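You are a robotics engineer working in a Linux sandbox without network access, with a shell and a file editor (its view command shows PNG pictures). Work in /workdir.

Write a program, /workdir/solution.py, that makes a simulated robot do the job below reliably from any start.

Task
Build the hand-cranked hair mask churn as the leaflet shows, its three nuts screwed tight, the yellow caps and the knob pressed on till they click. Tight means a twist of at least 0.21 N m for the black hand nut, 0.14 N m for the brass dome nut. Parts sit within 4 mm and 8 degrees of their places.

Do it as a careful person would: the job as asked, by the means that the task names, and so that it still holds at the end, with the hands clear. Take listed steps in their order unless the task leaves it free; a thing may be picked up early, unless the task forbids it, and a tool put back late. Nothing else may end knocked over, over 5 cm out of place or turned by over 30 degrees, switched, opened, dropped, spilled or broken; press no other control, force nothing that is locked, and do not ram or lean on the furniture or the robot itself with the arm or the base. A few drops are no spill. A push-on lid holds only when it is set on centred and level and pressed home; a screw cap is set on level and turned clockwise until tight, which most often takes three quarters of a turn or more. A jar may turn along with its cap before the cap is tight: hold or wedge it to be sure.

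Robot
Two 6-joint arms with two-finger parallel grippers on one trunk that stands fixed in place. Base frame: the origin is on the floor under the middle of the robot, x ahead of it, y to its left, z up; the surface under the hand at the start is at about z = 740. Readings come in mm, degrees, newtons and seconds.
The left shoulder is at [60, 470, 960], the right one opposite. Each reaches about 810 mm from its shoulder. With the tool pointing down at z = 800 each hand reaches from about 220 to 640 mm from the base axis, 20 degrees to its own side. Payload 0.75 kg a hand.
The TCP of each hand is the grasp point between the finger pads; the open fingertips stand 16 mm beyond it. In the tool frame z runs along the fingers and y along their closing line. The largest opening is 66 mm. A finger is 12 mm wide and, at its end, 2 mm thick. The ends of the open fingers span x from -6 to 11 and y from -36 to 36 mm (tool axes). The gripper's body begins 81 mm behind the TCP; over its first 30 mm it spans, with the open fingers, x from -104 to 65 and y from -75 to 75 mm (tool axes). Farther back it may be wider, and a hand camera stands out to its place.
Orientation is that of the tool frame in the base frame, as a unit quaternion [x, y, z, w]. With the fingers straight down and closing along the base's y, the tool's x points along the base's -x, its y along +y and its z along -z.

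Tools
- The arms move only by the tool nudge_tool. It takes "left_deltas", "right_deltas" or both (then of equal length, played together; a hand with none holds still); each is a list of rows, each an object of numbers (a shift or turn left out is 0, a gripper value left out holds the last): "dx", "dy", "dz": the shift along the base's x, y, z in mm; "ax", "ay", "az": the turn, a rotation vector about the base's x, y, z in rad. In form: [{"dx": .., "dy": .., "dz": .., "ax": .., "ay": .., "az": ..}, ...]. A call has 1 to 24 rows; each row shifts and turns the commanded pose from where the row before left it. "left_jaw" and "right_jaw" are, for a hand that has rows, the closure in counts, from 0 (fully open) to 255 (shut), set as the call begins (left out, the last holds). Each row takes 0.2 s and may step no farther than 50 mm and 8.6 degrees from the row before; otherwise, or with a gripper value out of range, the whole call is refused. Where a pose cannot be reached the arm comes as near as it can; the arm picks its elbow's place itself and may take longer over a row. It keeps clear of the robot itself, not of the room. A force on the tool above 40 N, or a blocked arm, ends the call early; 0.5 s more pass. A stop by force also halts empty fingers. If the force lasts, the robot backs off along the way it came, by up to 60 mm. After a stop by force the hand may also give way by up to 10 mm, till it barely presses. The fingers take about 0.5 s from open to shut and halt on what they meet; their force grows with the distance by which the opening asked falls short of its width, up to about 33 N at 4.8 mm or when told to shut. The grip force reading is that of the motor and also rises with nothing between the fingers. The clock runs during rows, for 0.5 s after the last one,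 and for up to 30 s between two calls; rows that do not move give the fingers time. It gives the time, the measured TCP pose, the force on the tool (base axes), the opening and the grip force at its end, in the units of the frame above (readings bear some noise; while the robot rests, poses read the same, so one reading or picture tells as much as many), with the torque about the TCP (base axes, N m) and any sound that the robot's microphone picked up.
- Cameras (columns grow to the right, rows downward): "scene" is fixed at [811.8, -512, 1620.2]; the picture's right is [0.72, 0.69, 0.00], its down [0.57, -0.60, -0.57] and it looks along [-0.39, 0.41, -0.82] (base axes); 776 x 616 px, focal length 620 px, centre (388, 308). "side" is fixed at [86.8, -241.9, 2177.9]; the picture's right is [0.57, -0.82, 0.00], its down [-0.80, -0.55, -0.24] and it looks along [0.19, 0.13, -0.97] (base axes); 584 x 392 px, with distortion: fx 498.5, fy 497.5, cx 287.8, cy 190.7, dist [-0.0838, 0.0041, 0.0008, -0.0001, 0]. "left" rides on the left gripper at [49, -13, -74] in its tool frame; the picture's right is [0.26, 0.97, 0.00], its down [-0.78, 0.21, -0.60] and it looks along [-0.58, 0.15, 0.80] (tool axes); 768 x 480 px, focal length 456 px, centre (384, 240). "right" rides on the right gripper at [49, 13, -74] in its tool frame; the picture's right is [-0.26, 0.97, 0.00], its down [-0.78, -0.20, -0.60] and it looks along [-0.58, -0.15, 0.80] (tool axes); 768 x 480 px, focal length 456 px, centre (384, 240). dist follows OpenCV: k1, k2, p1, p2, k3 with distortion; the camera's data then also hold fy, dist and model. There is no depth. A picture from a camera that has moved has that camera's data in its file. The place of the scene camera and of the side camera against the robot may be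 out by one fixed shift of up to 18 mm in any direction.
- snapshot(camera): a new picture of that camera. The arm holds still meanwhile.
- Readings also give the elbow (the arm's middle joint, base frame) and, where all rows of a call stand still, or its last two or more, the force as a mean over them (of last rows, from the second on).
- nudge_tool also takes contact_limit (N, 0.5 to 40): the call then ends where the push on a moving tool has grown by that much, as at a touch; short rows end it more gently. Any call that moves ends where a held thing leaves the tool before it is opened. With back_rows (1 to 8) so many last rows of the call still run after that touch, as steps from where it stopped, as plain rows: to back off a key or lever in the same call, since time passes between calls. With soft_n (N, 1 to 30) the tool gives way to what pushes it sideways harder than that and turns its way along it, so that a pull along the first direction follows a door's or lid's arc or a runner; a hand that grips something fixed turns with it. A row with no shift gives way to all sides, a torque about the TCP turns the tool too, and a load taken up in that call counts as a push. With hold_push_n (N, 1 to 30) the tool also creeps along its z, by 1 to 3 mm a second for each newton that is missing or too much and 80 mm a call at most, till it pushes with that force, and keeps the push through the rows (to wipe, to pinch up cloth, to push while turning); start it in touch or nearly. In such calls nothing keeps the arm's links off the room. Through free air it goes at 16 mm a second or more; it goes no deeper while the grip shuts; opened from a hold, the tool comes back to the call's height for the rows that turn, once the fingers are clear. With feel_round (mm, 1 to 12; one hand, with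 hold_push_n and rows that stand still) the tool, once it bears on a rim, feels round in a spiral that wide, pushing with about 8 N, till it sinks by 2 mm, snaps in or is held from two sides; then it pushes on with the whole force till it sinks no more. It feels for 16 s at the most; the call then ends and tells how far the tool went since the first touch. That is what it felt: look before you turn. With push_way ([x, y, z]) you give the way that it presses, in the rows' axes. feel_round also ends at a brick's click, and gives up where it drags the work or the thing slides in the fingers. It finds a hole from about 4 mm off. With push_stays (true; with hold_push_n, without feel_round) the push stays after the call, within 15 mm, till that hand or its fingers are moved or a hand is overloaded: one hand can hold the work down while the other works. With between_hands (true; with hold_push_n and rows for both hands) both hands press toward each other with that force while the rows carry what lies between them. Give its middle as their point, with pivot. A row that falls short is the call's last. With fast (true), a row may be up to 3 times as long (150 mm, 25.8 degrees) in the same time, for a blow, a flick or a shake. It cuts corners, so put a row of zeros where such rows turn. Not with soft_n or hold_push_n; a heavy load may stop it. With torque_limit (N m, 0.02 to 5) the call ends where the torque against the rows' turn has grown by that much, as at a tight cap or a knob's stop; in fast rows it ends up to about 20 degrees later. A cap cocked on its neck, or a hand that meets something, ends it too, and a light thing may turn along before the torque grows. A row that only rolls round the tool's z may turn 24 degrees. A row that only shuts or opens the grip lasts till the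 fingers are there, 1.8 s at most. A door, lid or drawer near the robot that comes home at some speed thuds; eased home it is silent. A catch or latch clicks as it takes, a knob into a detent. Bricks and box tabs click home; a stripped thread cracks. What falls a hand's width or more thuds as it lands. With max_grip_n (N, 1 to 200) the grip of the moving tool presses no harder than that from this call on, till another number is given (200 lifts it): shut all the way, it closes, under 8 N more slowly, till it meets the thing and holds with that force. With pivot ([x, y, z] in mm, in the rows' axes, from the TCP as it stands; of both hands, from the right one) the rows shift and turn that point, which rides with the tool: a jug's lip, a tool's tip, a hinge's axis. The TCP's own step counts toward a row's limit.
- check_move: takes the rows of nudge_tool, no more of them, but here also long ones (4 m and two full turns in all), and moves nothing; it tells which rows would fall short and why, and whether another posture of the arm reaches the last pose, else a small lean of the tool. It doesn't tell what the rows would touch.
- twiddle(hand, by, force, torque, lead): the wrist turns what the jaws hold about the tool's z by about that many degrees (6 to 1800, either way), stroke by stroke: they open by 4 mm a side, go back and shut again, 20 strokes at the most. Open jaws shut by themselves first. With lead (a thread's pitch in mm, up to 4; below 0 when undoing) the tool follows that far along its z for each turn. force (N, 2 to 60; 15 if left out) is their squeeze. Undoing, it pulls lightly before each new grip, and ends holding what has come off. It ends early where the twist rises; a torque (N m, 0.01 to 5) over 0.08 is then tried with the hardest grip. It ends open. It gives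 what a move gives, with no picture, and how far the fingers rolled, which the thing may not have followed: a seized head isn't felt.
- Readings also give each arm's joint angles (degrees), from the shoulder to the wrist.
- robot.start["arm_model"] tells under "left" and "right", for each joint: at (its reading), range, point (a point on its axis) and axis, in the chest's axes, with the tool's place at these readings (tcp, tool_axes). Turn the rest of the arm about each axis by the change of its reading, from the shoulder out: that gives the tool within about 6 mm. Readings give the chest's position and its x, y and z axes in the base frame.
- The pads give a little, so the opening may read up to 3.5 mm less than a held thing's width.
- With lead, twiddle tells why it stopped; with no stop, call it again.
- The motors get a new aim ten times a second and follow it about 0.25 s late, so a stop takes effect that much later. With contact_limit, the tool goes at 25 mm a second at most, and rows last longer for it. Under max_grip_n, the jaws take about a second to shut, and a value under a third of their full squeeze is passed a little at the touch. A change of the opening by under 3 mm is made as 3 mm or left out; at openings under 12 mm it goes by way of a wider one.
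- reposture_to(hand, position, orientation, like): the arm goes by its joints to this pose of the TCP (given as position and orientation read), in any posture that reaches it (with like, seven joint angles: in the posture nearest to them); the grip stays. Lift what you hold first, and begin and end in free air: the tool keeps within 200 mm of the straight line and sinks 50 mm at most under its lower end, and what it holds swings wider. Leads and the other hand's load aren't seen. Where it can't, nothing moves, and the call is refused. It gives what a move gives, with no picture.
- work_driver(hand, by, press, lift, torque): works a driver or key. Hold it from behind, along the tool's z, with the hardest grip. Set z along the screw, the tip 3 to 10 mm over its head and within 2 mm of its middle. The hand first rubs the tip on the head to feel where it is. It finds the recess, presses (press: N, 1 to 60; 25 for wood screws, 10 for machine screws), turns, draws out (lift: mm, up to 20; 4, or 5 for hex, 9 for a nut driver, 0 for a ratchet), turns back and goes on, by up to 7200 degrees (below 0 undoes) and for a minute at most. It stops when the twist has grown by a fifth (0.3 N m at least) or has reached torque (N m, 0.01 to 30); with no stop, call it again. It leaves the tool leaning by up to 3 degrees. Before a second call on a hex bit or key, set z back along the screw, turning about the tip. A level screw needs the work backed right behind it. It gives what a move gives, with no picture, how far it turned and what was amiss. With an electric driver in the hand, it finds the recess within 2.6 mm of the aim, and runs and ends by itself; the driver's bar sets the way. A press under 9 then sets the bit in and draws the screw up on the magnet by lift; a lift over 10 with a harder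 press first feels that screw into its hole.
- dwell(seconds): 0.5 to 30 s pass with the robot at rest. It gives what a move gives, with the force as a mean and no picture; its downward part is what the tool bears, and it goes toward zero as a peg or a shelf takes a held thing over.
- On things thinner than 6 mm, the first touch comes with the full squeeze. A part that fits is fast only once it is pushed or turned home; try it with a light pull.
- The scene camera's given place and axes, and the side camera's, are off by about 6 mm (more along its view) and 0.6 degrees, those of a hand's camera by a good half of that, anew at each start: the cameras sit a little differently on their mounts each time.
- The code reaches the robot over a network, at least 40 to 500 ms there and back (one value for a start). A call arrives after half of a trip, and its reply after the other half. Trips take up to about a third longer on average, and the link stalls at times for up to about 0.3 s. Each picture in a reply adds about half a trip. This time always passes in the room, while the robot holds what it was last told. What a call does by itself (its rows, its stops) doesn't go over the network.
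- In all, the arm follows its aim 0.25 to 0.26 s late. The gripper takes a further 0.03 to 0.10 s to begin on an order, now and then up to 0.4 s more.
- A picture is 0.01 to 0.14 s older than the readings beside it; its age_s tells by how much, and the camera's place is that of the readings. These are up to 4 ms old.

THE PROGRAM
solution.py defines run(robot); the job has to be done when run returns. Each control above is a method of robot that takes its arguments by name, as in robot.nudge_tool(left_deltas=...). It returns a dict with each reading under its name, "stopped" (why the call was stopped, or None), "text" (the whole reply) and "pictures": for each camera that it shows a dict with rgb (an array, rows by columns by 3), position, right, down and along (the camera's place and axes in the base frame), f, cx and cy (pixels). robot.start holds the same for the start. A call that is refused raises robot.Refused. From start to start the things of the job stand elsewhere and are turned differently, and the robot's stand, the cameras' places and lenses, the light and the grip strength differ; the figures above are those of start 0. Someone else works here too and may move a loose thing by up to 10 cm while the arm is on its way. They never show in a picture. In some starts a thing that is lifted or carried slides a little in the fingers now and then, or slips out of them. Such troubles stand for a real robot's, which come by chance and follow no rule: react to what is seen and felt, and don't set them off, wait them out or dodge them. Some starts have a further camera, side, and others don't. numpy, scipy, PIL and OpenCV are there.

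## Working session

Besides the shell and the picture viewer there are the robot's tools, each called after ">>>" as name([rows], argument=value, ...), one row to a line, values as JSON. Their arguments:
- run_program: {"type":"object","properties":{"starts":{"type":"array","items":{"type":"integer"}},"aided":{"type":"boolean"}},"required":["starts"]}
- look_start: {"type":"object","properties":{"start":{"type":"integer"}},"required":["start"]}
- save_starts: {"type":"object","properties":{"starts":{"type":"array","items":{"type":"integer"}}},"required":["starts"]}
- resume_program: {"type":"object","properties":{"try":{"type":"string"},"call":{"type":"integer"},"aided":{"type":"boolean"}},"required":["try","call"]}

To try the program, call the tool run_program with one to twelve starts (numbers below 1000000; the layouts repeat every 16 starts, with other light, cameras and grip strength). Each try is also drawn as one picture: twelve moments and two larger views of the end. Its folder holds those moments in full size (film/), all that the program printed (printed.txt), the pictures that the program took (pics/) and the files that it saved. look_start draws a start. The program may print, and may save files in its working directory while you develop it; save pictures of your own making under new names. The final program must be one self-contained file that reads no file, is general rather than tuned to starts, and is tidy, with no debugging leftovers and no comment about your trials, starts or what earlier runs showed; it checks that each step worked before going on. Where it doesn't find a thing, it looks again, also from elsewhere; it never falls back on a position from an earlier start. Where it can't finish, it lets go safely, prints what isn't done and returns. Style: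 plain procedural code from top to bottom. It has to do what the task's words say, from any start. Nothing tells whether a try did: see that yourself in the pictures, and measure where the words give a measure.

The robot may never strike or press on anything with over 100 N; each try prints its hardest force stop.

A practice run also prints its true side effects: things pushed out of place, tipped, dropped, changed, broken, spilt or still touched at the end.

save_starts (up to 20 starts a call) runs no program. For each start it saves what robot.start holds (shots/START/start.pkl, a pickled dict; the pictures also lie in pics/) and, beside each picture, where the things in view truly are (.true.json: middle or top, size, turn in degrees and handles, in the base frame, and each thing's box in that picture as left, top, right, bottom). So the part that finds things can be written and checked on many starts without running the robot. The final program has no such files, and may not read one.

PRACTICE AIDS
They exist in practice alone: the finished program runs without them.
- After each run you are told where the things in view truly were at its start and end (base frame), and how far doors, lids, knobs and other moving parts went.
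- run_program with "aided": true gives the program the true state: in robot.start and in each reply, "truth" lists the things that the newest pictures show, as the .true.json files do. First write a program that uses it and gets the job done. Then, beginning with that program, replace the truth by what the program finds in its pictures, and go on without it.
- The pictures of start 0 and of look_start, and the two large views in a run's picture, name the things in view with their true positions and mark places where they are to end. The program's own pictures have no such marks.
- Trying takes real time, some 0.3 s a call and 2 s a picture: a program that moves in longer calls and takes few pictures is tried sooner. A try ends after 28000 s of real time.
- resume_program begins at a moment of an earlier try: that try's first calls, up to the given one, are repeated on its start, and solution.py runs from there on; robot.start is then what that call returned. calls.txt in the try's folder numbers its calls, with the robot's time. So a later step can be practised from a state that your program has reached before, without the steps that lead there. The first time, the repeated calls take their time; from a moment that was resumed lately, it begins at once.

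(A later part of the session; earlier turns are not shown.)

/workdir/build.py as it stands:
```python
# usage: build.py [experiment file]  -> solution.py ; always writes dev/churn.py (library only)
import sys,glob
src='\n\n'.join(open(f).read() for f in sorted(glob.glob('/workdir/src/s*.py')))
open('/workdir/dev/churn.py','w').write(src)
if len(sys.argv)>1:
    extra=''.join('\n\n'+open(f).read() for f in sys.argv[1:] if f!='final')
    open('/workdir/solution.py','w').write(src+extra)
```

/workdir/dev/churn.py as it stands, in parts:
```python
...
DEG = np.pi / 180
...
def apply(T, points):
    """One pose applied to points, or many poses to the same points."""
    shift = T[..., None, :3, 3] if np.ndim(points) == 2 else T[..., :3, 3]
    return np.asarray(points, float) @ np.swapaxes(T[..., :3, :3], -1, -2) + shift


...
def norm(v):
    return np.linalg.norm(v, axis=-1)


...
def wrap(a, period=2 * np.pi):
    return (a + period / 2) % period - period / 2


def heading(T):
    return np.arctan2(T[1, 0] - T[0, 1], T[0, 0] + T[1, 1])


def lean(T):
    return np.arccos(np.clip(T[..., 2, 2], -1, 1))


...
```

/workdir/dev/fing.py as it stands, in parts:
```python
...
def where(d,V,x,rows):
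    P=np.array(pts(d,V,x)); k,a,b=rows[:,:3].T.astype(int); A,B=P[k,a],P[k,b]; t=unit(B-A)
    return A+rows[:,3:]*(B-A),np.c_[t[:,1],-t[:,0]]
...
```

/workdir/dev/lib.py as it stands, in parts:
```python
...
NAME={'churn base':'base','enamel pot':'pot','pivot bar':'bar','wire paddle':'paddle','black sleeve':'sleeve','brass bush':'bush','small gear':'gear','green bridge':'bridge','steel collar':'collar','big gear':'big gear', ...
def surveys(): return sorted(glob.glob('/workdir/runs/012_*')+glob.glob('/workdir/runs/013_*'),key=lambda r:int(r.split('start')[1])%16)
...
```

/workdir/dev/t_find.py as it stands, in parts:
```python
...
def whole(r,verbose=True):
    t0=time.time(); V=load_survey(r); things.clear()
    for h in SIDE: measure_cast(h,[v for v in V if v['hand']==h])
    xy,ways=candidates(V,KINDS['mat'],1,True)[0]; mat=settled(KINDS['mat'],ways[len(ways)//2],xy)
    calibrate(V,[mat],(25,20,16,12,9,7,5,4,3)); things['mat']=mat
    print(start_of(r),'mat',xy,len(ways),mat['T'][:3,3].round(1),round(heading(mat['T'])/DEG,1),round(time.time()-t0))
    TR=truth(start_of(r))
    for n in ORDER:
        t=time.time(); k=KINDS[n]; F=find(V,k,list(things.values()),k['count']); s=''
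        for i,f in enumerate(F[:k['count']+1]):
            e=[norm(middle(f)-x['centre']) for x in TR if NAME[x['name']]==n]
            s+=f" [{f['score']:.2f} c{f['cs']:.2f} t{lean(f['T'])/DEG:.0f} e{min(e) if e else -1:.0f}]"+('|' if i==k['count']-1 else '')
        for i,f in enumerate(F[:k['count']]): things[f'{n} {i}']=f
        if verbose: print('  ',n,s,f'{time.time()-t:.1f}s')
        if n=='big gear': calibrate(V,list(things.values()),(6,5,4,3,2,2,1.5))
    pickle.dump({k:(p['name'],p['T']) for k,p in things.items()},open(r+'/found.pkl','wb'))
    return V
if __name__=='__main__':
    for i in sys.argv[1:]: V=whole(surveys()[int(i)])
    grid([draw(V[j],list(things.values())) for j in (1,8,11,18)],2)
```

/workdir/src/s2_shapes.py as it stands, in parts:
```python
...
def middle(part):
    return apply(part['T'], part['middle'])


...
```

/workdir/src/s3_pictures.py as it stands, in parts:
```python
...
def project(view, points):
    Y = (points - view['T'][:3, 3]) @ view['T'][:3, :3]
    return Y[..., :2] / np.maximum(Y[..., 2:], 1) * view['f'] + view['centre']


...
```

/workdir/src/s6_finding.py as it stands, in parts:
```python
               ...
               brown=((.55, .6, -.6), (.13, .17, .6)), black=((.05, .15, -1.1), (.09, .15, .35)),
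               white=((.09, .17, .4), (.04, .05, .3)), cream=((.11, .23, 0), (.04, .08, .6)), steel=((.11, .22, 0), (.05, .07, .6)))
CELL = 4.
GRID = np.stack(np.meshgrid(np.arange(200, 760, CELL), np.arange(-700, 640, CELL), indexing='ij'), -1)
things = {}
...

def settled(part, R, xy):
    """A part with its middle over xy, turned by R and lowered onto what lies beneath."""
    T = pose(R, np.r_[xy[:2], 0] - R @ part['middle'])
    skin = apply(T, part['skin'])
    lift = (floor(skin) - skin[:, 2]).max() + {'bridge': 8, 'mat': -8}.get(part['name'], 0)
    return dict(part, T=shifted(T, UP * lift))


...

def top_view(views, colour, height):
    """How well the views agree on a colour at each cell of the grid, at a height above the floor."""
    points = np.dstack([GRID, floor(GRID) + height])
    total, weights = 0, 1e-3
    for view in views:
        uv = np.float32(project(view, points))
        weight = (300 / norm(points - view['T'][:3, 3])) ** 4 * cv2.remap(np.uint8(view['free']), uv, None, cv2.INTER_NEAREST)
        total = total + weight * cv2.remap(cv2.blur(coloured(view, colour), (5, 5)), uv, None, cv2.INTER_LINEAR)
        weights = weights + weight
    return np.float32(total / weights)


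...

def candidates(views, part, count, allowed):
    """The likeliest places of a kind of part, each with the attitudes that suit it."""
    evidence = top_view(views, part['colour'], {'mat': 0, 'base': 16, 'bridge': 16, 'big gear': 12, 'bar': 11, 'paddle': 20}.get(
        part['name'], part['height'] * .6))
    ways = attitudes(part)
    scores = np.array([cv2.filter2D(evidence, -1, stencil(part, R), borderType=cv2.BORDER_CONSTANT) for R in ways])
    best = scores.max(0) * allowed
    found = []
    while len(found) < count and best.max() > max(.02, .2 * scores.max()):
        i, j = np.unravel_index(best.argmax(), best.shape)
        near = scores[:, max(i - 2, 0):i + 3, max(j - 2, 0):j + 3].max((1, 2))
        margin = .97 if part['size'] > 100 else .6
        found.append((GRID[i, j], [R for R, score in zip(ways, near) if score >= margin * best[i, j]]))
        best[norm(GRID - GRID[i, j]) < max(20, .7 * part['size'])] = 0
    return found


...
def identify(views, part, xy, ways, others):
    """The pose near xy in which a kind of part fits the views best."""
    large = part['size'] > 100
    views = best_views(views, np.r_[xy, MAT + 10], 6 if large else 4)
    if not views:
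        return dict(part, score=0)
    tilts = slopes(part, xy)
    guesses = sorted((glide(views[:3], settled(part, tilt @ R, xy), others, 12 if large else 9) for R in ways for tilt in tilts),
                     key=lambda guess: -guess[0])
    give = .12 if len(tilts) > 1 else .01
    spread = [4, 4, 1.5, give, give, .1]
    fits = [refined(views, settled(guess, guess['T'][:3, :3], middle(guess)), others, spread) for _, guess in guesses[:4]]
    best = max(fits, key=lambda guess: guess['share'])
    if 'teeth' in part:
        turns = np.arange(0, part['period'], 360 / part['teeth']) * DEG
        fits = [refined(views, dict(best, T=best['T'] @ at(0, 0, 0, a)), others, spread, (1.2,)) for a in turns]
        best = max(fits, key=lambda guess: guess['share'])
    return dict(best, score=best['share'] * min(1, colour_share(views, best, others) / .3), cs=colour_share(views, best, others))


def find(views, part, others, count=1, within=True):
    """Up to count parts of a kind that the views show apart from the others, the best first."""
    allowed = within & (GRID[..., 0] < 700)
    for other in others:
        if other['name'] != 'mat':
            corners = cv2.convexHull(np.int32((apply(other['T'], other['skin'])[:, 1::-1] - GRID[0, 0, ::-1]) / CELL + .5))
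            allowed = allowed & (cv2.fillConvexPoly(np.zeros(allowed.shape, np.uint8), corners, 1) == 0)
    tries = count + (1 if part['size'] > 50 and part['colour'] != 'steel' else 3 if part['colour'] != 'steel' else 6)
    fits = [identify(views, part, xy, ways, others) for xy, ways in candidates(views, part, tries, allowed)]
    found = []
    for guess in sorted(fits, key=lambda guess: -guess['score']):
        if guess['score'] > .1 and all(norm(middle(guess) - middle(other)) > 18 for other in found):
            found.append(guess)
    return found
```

View /tmp/a.png

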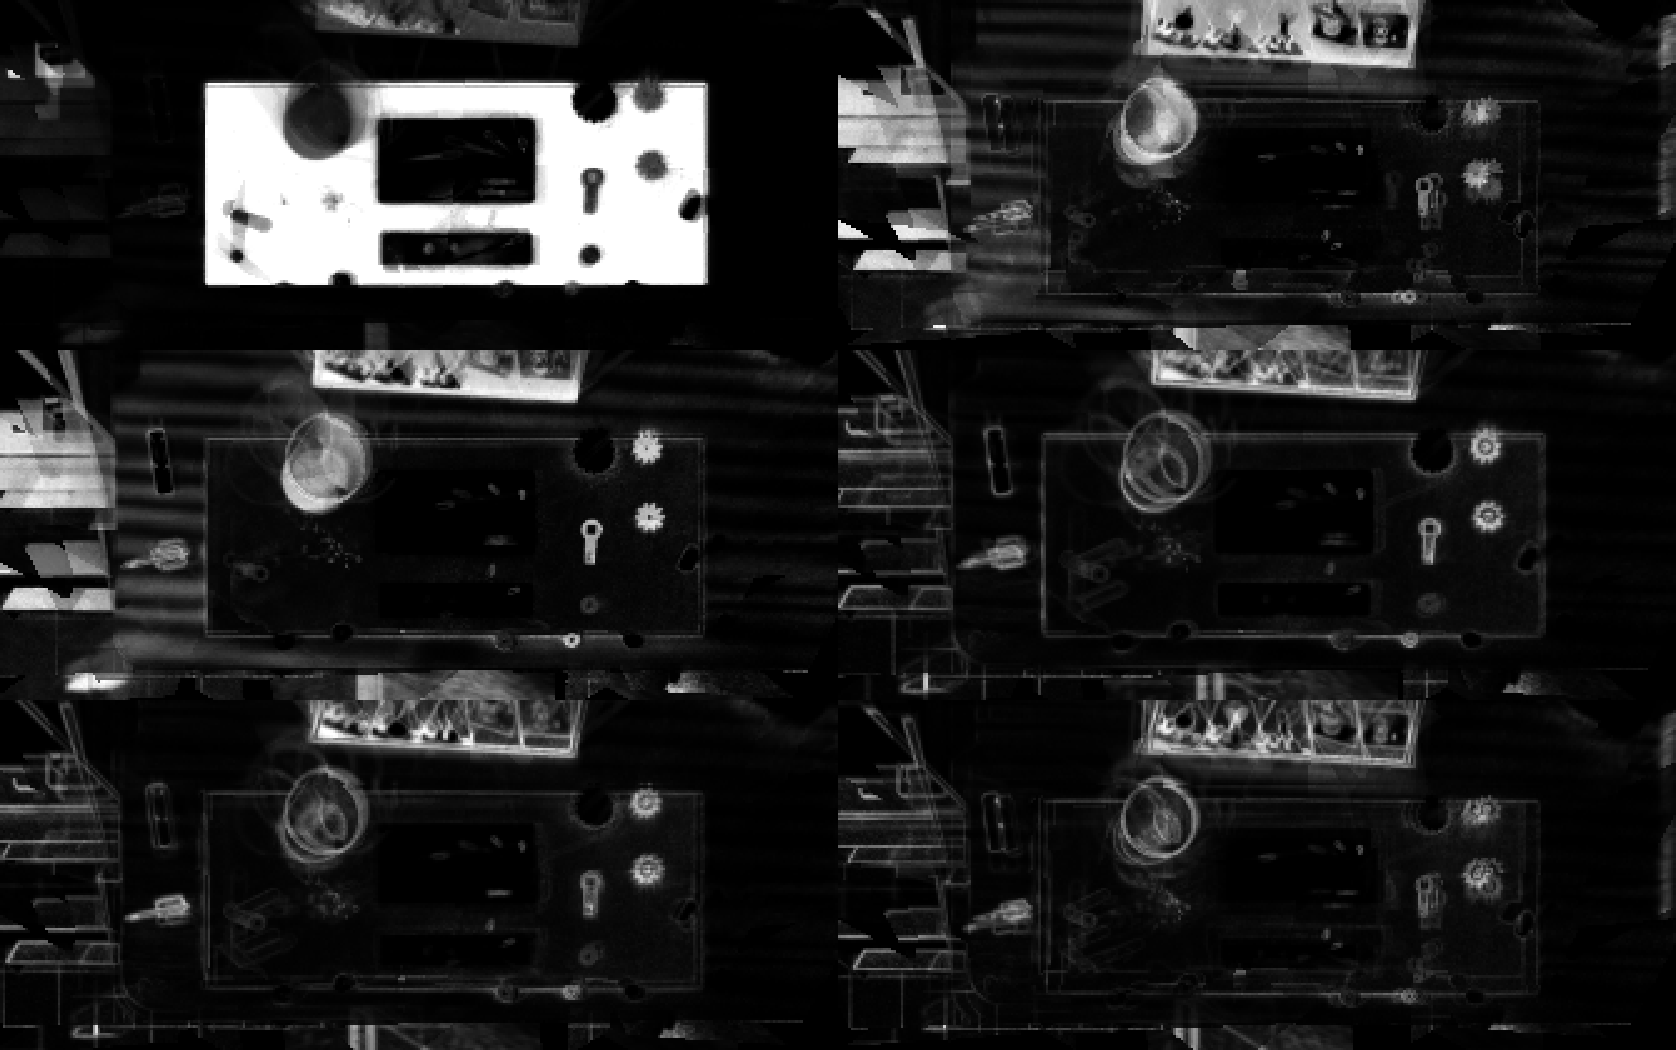

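View /tmp/b.png

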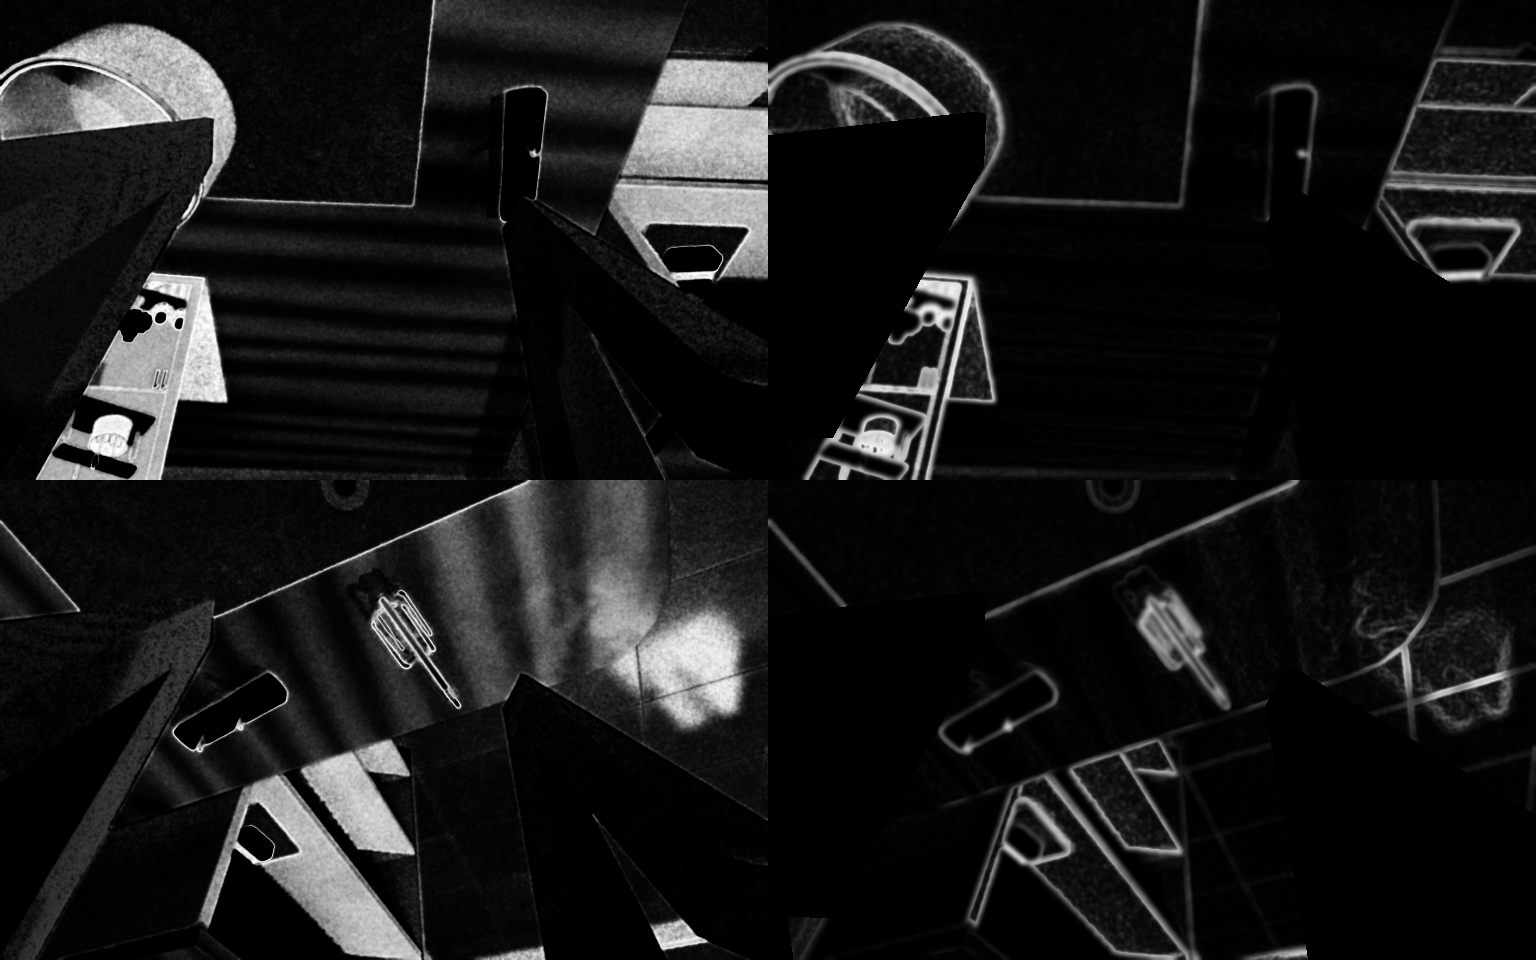

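```bash
cd /workdir && python3 - <<'E'
s=open('src/s6_finding.py').read()
s=s.replace("steel=((.11, .22, 0), (.05, .07, .6))","steel=((.07, .22, 0), (.1, .12, .8))")
s=s.replace('''def top_view(views, colour, height):''','''def uncovered(view, parts):
    """The pixels of a view that neither the fingers nor some parts cover."""
    free = np.uint8(view['free'])
    for part in parts:
        for s in part['solids']:
            if 'outline' in s and part['name'] != 'mat':
                rim = s['outline'].get('corners', s['outline']['p'][::3])
                points = apply(part['T'], np.vstack([np.c_[rim, np.full(len(rim), z)] for z in (s['z0'], s['z1'])]))
                if ((points - view['T'][:3, 3]) @ view['T'][:3, 2]).min() > 10:
                    hull = cv2.convexHull(np.int32(project(view, points)))
                    cv2.polylines(cv2.fillConvexPoly(free, hull, 0), [hull], True, 0, 7)
    return free


def top_view(views, colour, height, others):''').replace("cv2.remap(np.uint8(view['free']), uv,","cv2.remap(uncovered(view, others), uv,").replace("total, weights = 0, 1e-3","total, weights = 0, .05")
s=s.replace("def candidates(views, part, count, allowed):","def candidates(views, part, others, count, allowed):")
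s=s.replace("""    evidence = top_view(views, part['colour'], {'mat': 0, 'base': 16, 'bridge': 16, 'big gear': 12, 'bar': 11, 'paddle': 20}.get(
        part['name'], part['height'] * .6))""","""    height = {'mat': 0, 'base': 16, 'bridge': 16, 'big gear': 12, 'bar': 11, 'paddle': 20, 'crank': 8}.get(part['name'], part['height'] * .6)
    evidence = top_view(views, part['colour'], height, others)""")
s=s.replace("allowed = within & (GRID[..., 0] < 700)","allowed = within & on_table(GRID)").replace("candidates(views, part, tries, allowed)","candidates(views, part, others, tries, allowed)")
s=s.replace('''def settled(''','''def on_table(points):
    """Which points lie on the part of the table that is round the mat and in front of the leaflet."""
    x, y = np.moveaxis(points[..., :2] - things['mat']['T'][:2, 3], -1, 0)
    return (x > -210) & (x < np.where(np.abs(y) < 230, 195, 260)) & (y > -600) & (y < 520)


def settled(''')
s=s.replace("tries = count + (1 if part['size'] > 50 and part['colour'] != 'steel' else 3 if part['colour'] != 'steel' else 6)","tries = count + (4 if part['colour'] == 'steel' else 2 if part['size'] < 100 else 1)")
s=s.replace("others, 12 if large else 9)","others, 15 if part['size'] > 60 else 9)")
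open('src/s6_finding.py','w').write(s)
s=open('dev/t_find.py').read().replace("KINDS['mat'],1,True","KINDS['mat'],[],1,True")
s=s.replace("""        if verbose: print('  ',n,s,f'{time.time()-t:.1f}s')""","""        ok=len(F)>=k['count'] and F[k['count']-1]['score']>.55 and (len(F)==k['count'] or F[k['count']]['score']<F[k['count']-1]['score']-.12)
        if verbose or not ok: print('  ',n,s,f'{time.time()-t:.1f}s')
        if n in NAME.values() and n!='cap':
            for x in TR:
                if NAME[x['name']]==n and F:
                    f=min(F[:k['count']],key=lambda f:norm(middle(f)-x['centre'])); d=middle(f)-x['centre']
                    if n=='base': off=d
                    ye=wrap(heading(f['T'])/DEG-x['yaw']-180*(n in('base','bridge')),k['period']) if k['period'] and x['tilt']<40 else 0
                    if norm(d-off)>3 or abs(lean(f['T'])/DEG-x['tilt'])>4 or abs(ye)>4: print('   BAD',n,(d-off).round(1),round(lean(f['T'])/DEG),x['tilt'],round(ye))""")
s=s.replace("V=whole(surveys()[int(i)])","V=whole(surveys()[int(i)],len(sys.argv)==2)")
open('dev/t_find.py','w').write(s)
E
python3 build.py; cd dev; export OMP_NUM_THREADS=1; python3 t_find.py 0 2 4 6 8 10 12 14 > /tmp/o0 2>&1 & python3 t_find.py 1 3 5 7 9 11 13 15 > /tmp/o1 2>&1; wait; cat /tmp/o0 /tmp/o1
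```

```text
96 mat [448. -88.] 1 [463.  -90.3 748. ] 90.0 2
   nut  [0.63 c0.54 t0 e-1] [0.54 c0.51 t31 e-1]| [0.18 c0.16 t0 e-1] 1.1s
   paddle  [0.56 c0.57 t90 e3] [0.50 c0.64 t1 e5]| [0.38 c0.41 t88 e38] 9.8s
   BAD paddle [ 0.1 -1.  -2.3] 1 0 5
   BAD paddle [-2.2  2.1  0.4] 90 89 0
98 mat [464.   4.] 1 [452.9  13.7 748. ] 90.4 2
   BAD gear [ 3.3  0.2 -1.2] 16 16 1
   crank  [0.42 c0.43 t0 e33]| [0.35 c0.59 t1 e4] 5.2s
   BAD crank [-17.8  19.5  -1.7] 0 0 -91
   paddle  [0.40 c0.55 t3 e8] [0.32 c0.33 t91 e174]| [0.26 c0.32 t96 e259] 10.1s
   BAD paddle [-2.2 -6.7 -0.9] 3 0 1
   BAD paddle [  -2.2 -282.7    7.1] 3 0 -7
100 mat [452. -36.] 2 [460.  -38.9 748. ] 90.0 2
   pot  [0.20 c0.29 t0 e36]| [0.19 c0.39 t0 e251] 1.0s
   BAD pot [ 32.6 -11.4  -0.9] 0 0 0
   cap  [0.69 c0.61 t0 e247] [0.63 c0.51 t90 e3]| [0.61 c0.49 t54 e322] 1.8s
   paddle  [0.40 c0.74 t92 e240] [0.35 c0.62 t91 e253]| [0.35 c0.46 t98 e224] 15.0s
   BAD paddle [229.6 -44.3 -48.7] 92 0 34
   BAD paddle [ 262.6 -293.3  -40.7] 92 0 -25
101 mat [460.   0.] 2 [458.1  12.2 748. ] 90.2 2
   paddle  [0.67 c0.67 t0 e3] [0.41 c0.71 t91 e251]| [0.35 c0.44 t87 e226] 14.8s
   BAD paddle [ 56.9 189.3  -2.4] 0 0 35
103 mat [508. -32.] 2 [503. -44. 748.] 89.7 2
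   paddle  [0.50 c0.71 t94 e282] [0.42 c0.69 t91 e304]| [0.40 c0.64 t86 e272] 20.9s
   BAD paddle [283.  -19.4 -43.8] 94 0 -37
   BAD paddle [ 164.  -248.4  -35.8] 94 0 16
105 mat [416. -44.] 2 [402.3 -39.8 748. ] 90.1 2
   pot  [0.46 c0.43 t0 e11]| [0.11 c0.24 t0 e41] 1.0s
   BAD pot [-5.8  0.8 -3.1] 0 0 0
   paddle  [0.51 c0.62 t1 e5] [0.31 c0.47 t90 e51]| [0.22 c0.27 t1 e451] 8.9s
   BAD paddle [ 0.4  2.3 -2.1] 1 0 9
   BAD paddle [-140.6 -235.7    5.9] 1 0 -34
107 mat [440.  24.] 2 [456.4  10.2 748. ] 90.0 2
   BAD bush [-1.1 -0.  -2.8] 0 0 0
   cap  [0.67 c0.57 t0 e3] [0.67 c0.38 t47 e236]| [0.67 c0.72 t0 e98] 2.0s
   crank  [0.36 c0.58 t0 e11]| [0.31 c0.60 t0 e33] 5.0s
   BAD crank [ -2.8 -10.9  -0.8] 0 0 0
3118 mat [456. -40.] 1 [461.5 -35.2 748. ] 90.2 2
   base  [0.50 c0.60 t0 e6]| [0.23 c0.41 t0 e109] 3.5s
   pot  [0.24 c0.27 t0 e15]| [0.24 c0.39 t0 e176] 1.1s
   BAD pot [10.6 -2.9 -1.9] 0 0 0
   BAD bar [-1.3  6.  -2.8] 2 0 2
   BAD sleeve [-2.8  0.5 -3.1] 1 0 0
   BAD sleeve [-3.1 -1.1 -2.8] 1 0 0
   bush  [0.60 c0.45 t0 e4] [0.50 c0.46 t0 e3]| [0.47 c0.51 t39 e638] 2.6s
   BAD bush [-1.5 -2.5 -1.7] 0 0 0
   BAD bush [-4.4 -0.6 -3.3] 0 0 0
   nut  [0.52 c0.52 t0 e-1] [0.51 c0.51 t1 e-1]| [0.29 c0.24 t0 e-1] 1.6s
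   paddle  [0.56 c0.66 t1 e5] [0.54 c0.66 t1 e6]| [0.32 c0.53 t90 e55] 10.7s
   BAD paddle [-1.3 -1.1 -4.2] 1 0 0
   BAD paddle [-1.5  1.1 -4.3] 1 0 1
97 mat [464.  12.] 2 [454.6  10.1 748. ] 90.0 2
   gear  [0.86 c0.55 t0 e3] [0.27 c0.59 t0 e260]| [0.26 c0.56 t0 e331] 2.0s
   BAD gear [130.1  39.6   0.9] 0 15 26
   crank  [0.45 c0.53 t10 e410]| [0.38 c0.46 t5 e511] 6.7s
   BAD crank [251.9 325.2  -5.9] 10 0 -1
   paddle  [0.41 c0.71 t91 e202] [0.32 c0.62 t89 e236]| [0.29 c0.46 t84 e563] 15.1s
   BAD paddle [199.1  12.7 -48.4] 91 0 -4
   BAD paddle [  31.1 -227.3  -40.4] 91 0 -13
   collar  [0.42 c0.74 t37 e192]| [0.39 c0.62 t0 e506] 0.5s
   BAD collar [ -38.6 -187.1    3.9] 37 0 0
99 mat [496.  20.] 2 [497.4  19.  748. ] 90.9 2
   base  [0.26 c0.58 t0 e19]| [0.16 c0.37 t0 e118] 3.4s
   bridge  [0.50 c0.58 t0 e12]| [0.20 c0.35 t1 e86] 2.1s
   BAD bridge [-15.2 -11.7   0.5] 0 0 1
   pot  [0.23 c0.34 t0 e21]| [0.18 c0.39 t0 e20] 0.9s
   BAD pot [-16.   -0.9  -1. ] 0 0 0
   bar  [0.29 c0.28 t6 e24]| [0.23 c0.27 t8 e50] 3.6s
   BAD bar [-19.4   0.8  -0.2] 6 0 11
   BAD big gear [-11.6  -7.8  -0.9] 0 0 1
   sleeve  [0.42 c0.42 t0 e13] [0.38 c0.38 t1 e16]| [0.26 c0.33 t14 e28] 1.1s
   BAD sleeve [-4.  -2.8 -0.8] 1 0 0
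   BAD sleeve [-7.3 -5.4 -0.1] 0 0 0
   bush  [0.44 c0.41 t0 e534] [0.41 c0.48 t40 e14]| [0.39 c0.33 t174 e606] 3.0s
   BAD bush [181.4 203.5   9.8] 40 3 0
   BAD bush [-13.6  -7.5   2.8] 40 0 0
   dome nut  [0.31 c0.30 t90 e-1]| [0.21 c0.25 t90 e-1] 1.4s
   nut  [0.49 c0.35 t3 e-1] [0.34 c0.28 t33 e-1]| [0.26 c0.25 t180 e-1] 1.2s
   BAD gear [-6.9 -7.1 -1. ] 0 0 0
   BAD gear [-9.3 -8.8 -0.6] 0 0 0
   crank  [0.53 c0.48 t0 e11]| [0.32 c0.55 t0 e570] 4.8s
   BAD crank [-10.3  -9.   -0.5] 0 0 1
   paddle  [0.39 c0.54 t1 e21] [0.38 c0.54 t1 e15]| [0.32 c0.61 t90 e220] 8.0s
   BAD paddle [ 3.7  0.9 -1.2] 1 0 4
   BAD paddle [-5.9 -3.6  0.2] 1 0 4
   BAD collar [-11.   -9.5  -0.4] 0 0 0
1108 mat [452. -36.] 2 [459.6 -38.6 748. ] 90.0 2
   paddle  [0.39 c0.75 t92 e230] [0.38 c0.59 t87 e256]| [0.35 c0.42 t90 e276] 14.4s
   BAD paddle [224.2  -6.1 -47.6] 92 0 36
   BAD paddle [ 257.2 -255.1  -39.6] 92 0 -23
102 mat [452.  12.] 1 [457.9  10.1 748. ] 90.0 2
   BAD paddle [ 0.8  1.3 -3.6] 90 89 0
104 mat [ 456. -100.] 1 [459.7 -84.9 748. ] 90.5 2
   BAD pot [-4.1 -0.2 -2.9] 0 0 0
   BAD bar [-2.7  1.2 -1.4] 0 0 1
   BAD bush [-2.7 -0.8 -1. ] 1 0 0
   BAD gear [ 3.3 -0.2 -1.3] 0 0 0
   BAD gear [ 3.  -1.1 -1.5] 0 0 0
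   paddle  [0.65 c0.60 t0 e4] [0.30 c0.39 t84 e249]| [0.22 c0.53 t90 e443] 11.1s
   BAD paddle [ 106.  -223.     5.9] 0 0 44
   BAD collar [ 2.5 -1.2 -1.7] 0 0 0
106 mat [456.  12.] 2 [459.1  10.  748. ] 90.2 2
   pot  [0.47 c0.47 t0 e2]| [0.17 c0.38 t0 e165] 1.1s
   BAD pot [-1.6  2.1 -2.9] 0 0 0
   collar  [0.46 c0.48 t32 e411]| [0.38 c0.34 t25 e335] 0.8s
   BAD collar [ 311.9 -266.3    2.4] 32 30 0
2109 mat [456.  12.] 2 [457.8   7.2 748. ] 89.8 2
   pot  [0.53 c0.47 t0 e3]| [0.10 c0.19 t0 e466] 1.0s
   BAD sleeve [ 2.4  1.3 -1.2] 0 0 0
   BAD bush [ 3.   0.9 -2. ] 0 0 0
4127 mat [456.   0.] 1 [450.9   9.9 748. ] 90.0 2
   bush  [0.69 c0.67 t1 e8] [0.45 c0.40 t54 e11]| [0.43 c0.41 t54 e557] 2.8s
   BAD bush [-3.5  2.4 -3.3] 54 90 0
   paddle  [0.70 c0.67 t0 e8] [0.46 c0.69 t90 e199]| [0.35 c0.57 t0 e152] 17.7s
   BAD paddle [  64.8 -186.7  -37.9] 90 0 -37
```

```bash
cd /workdir && ls src dev runs && wc -l src/*.py dev/*.py && cat build.py
```

```text
dev:
__pycache__
cal1.py
cal2.py
camu.py
churn.py
d_base.py
d_small.py
dims.py
ex.py
fing.py
hook.py
kin.py
lib.py
models.py
old_trim.txt
plot.py
sheet.py
shs.py
t_cal.py
t_col.py
t_find.py
t_meas.py
t_reg.py
vis.py
x10.py
x11.py
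x12.py
x13.py
x14.py
xlib.py

runs:
002_start0
003_start0
004_start0
005_start0
006_start0
006_start16
007_start16
008_start1
008_start3
009_start1
010_start1
010_start2
011_start4
012_start100
012_start101
012_start102
012_start103
012_start104
012_start105
012_start106
012_start107
012_start96
012_start97
012_start98
012_start99
013_start1108
013_start2109
013_start3118
013_start4127

src:
s1_geometry.py
s2_shapes.py
s3_pictures.py
s4_arms.py
s5_survey.py
s6_finding.py
    96 src/s1_geometry.py
   115 src/s2_shapes.py
   209 src/s3_pictures.py
   180 src/s4_arms.py
    46 src/s5_survey.py
   206 src/s6_finding.py
    23 dev/cal1.py
    37 dev/cal2.py
    16 dev/camu.py
   862 dev/churn.py
    28 dev/d_base.py
    58 dev/d_small.py
    29 dev/dims.py
    28 dev/ex.py
    62 dev/fing.py
    10 dev/hook.py
    29 dev/kin.py
    73 dev/lib.py
    19 dev/models.py
     7 dev/plot.py
    14 dev/sheet.py
    12 dev/shs.py
    12 dev/t_cal.py
    23 dev/t_col.py
    31 dev/t_find.py
    19 dev/t_meas.py
    43 dev/t_reg.py
   147 dev/vis.py
    55 dev/x10.py
    24 dev/x11.py
    21 dev/x12.py
    23 dev/x13.py
    17 dev/x14.py
    22 dev/xlib.py
  2596 total
# usage: build.py [experiment file]  -> solution.py ; always writes dev/churn.py (library only)
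import sys,glob
src='\n\n'.join(open(f).read() for f in sorted(glob.glob('/workdir/src/s*.py')))
open('/workdir/dev/churn.py','w').write(src)
if len(sys.argv)>1:
    extra=''.join('\n\n'+open(f).read() for f in sys.argv[1:] if f!='final')
    open('/workdir/solution.py','w').write(src+extra)
```

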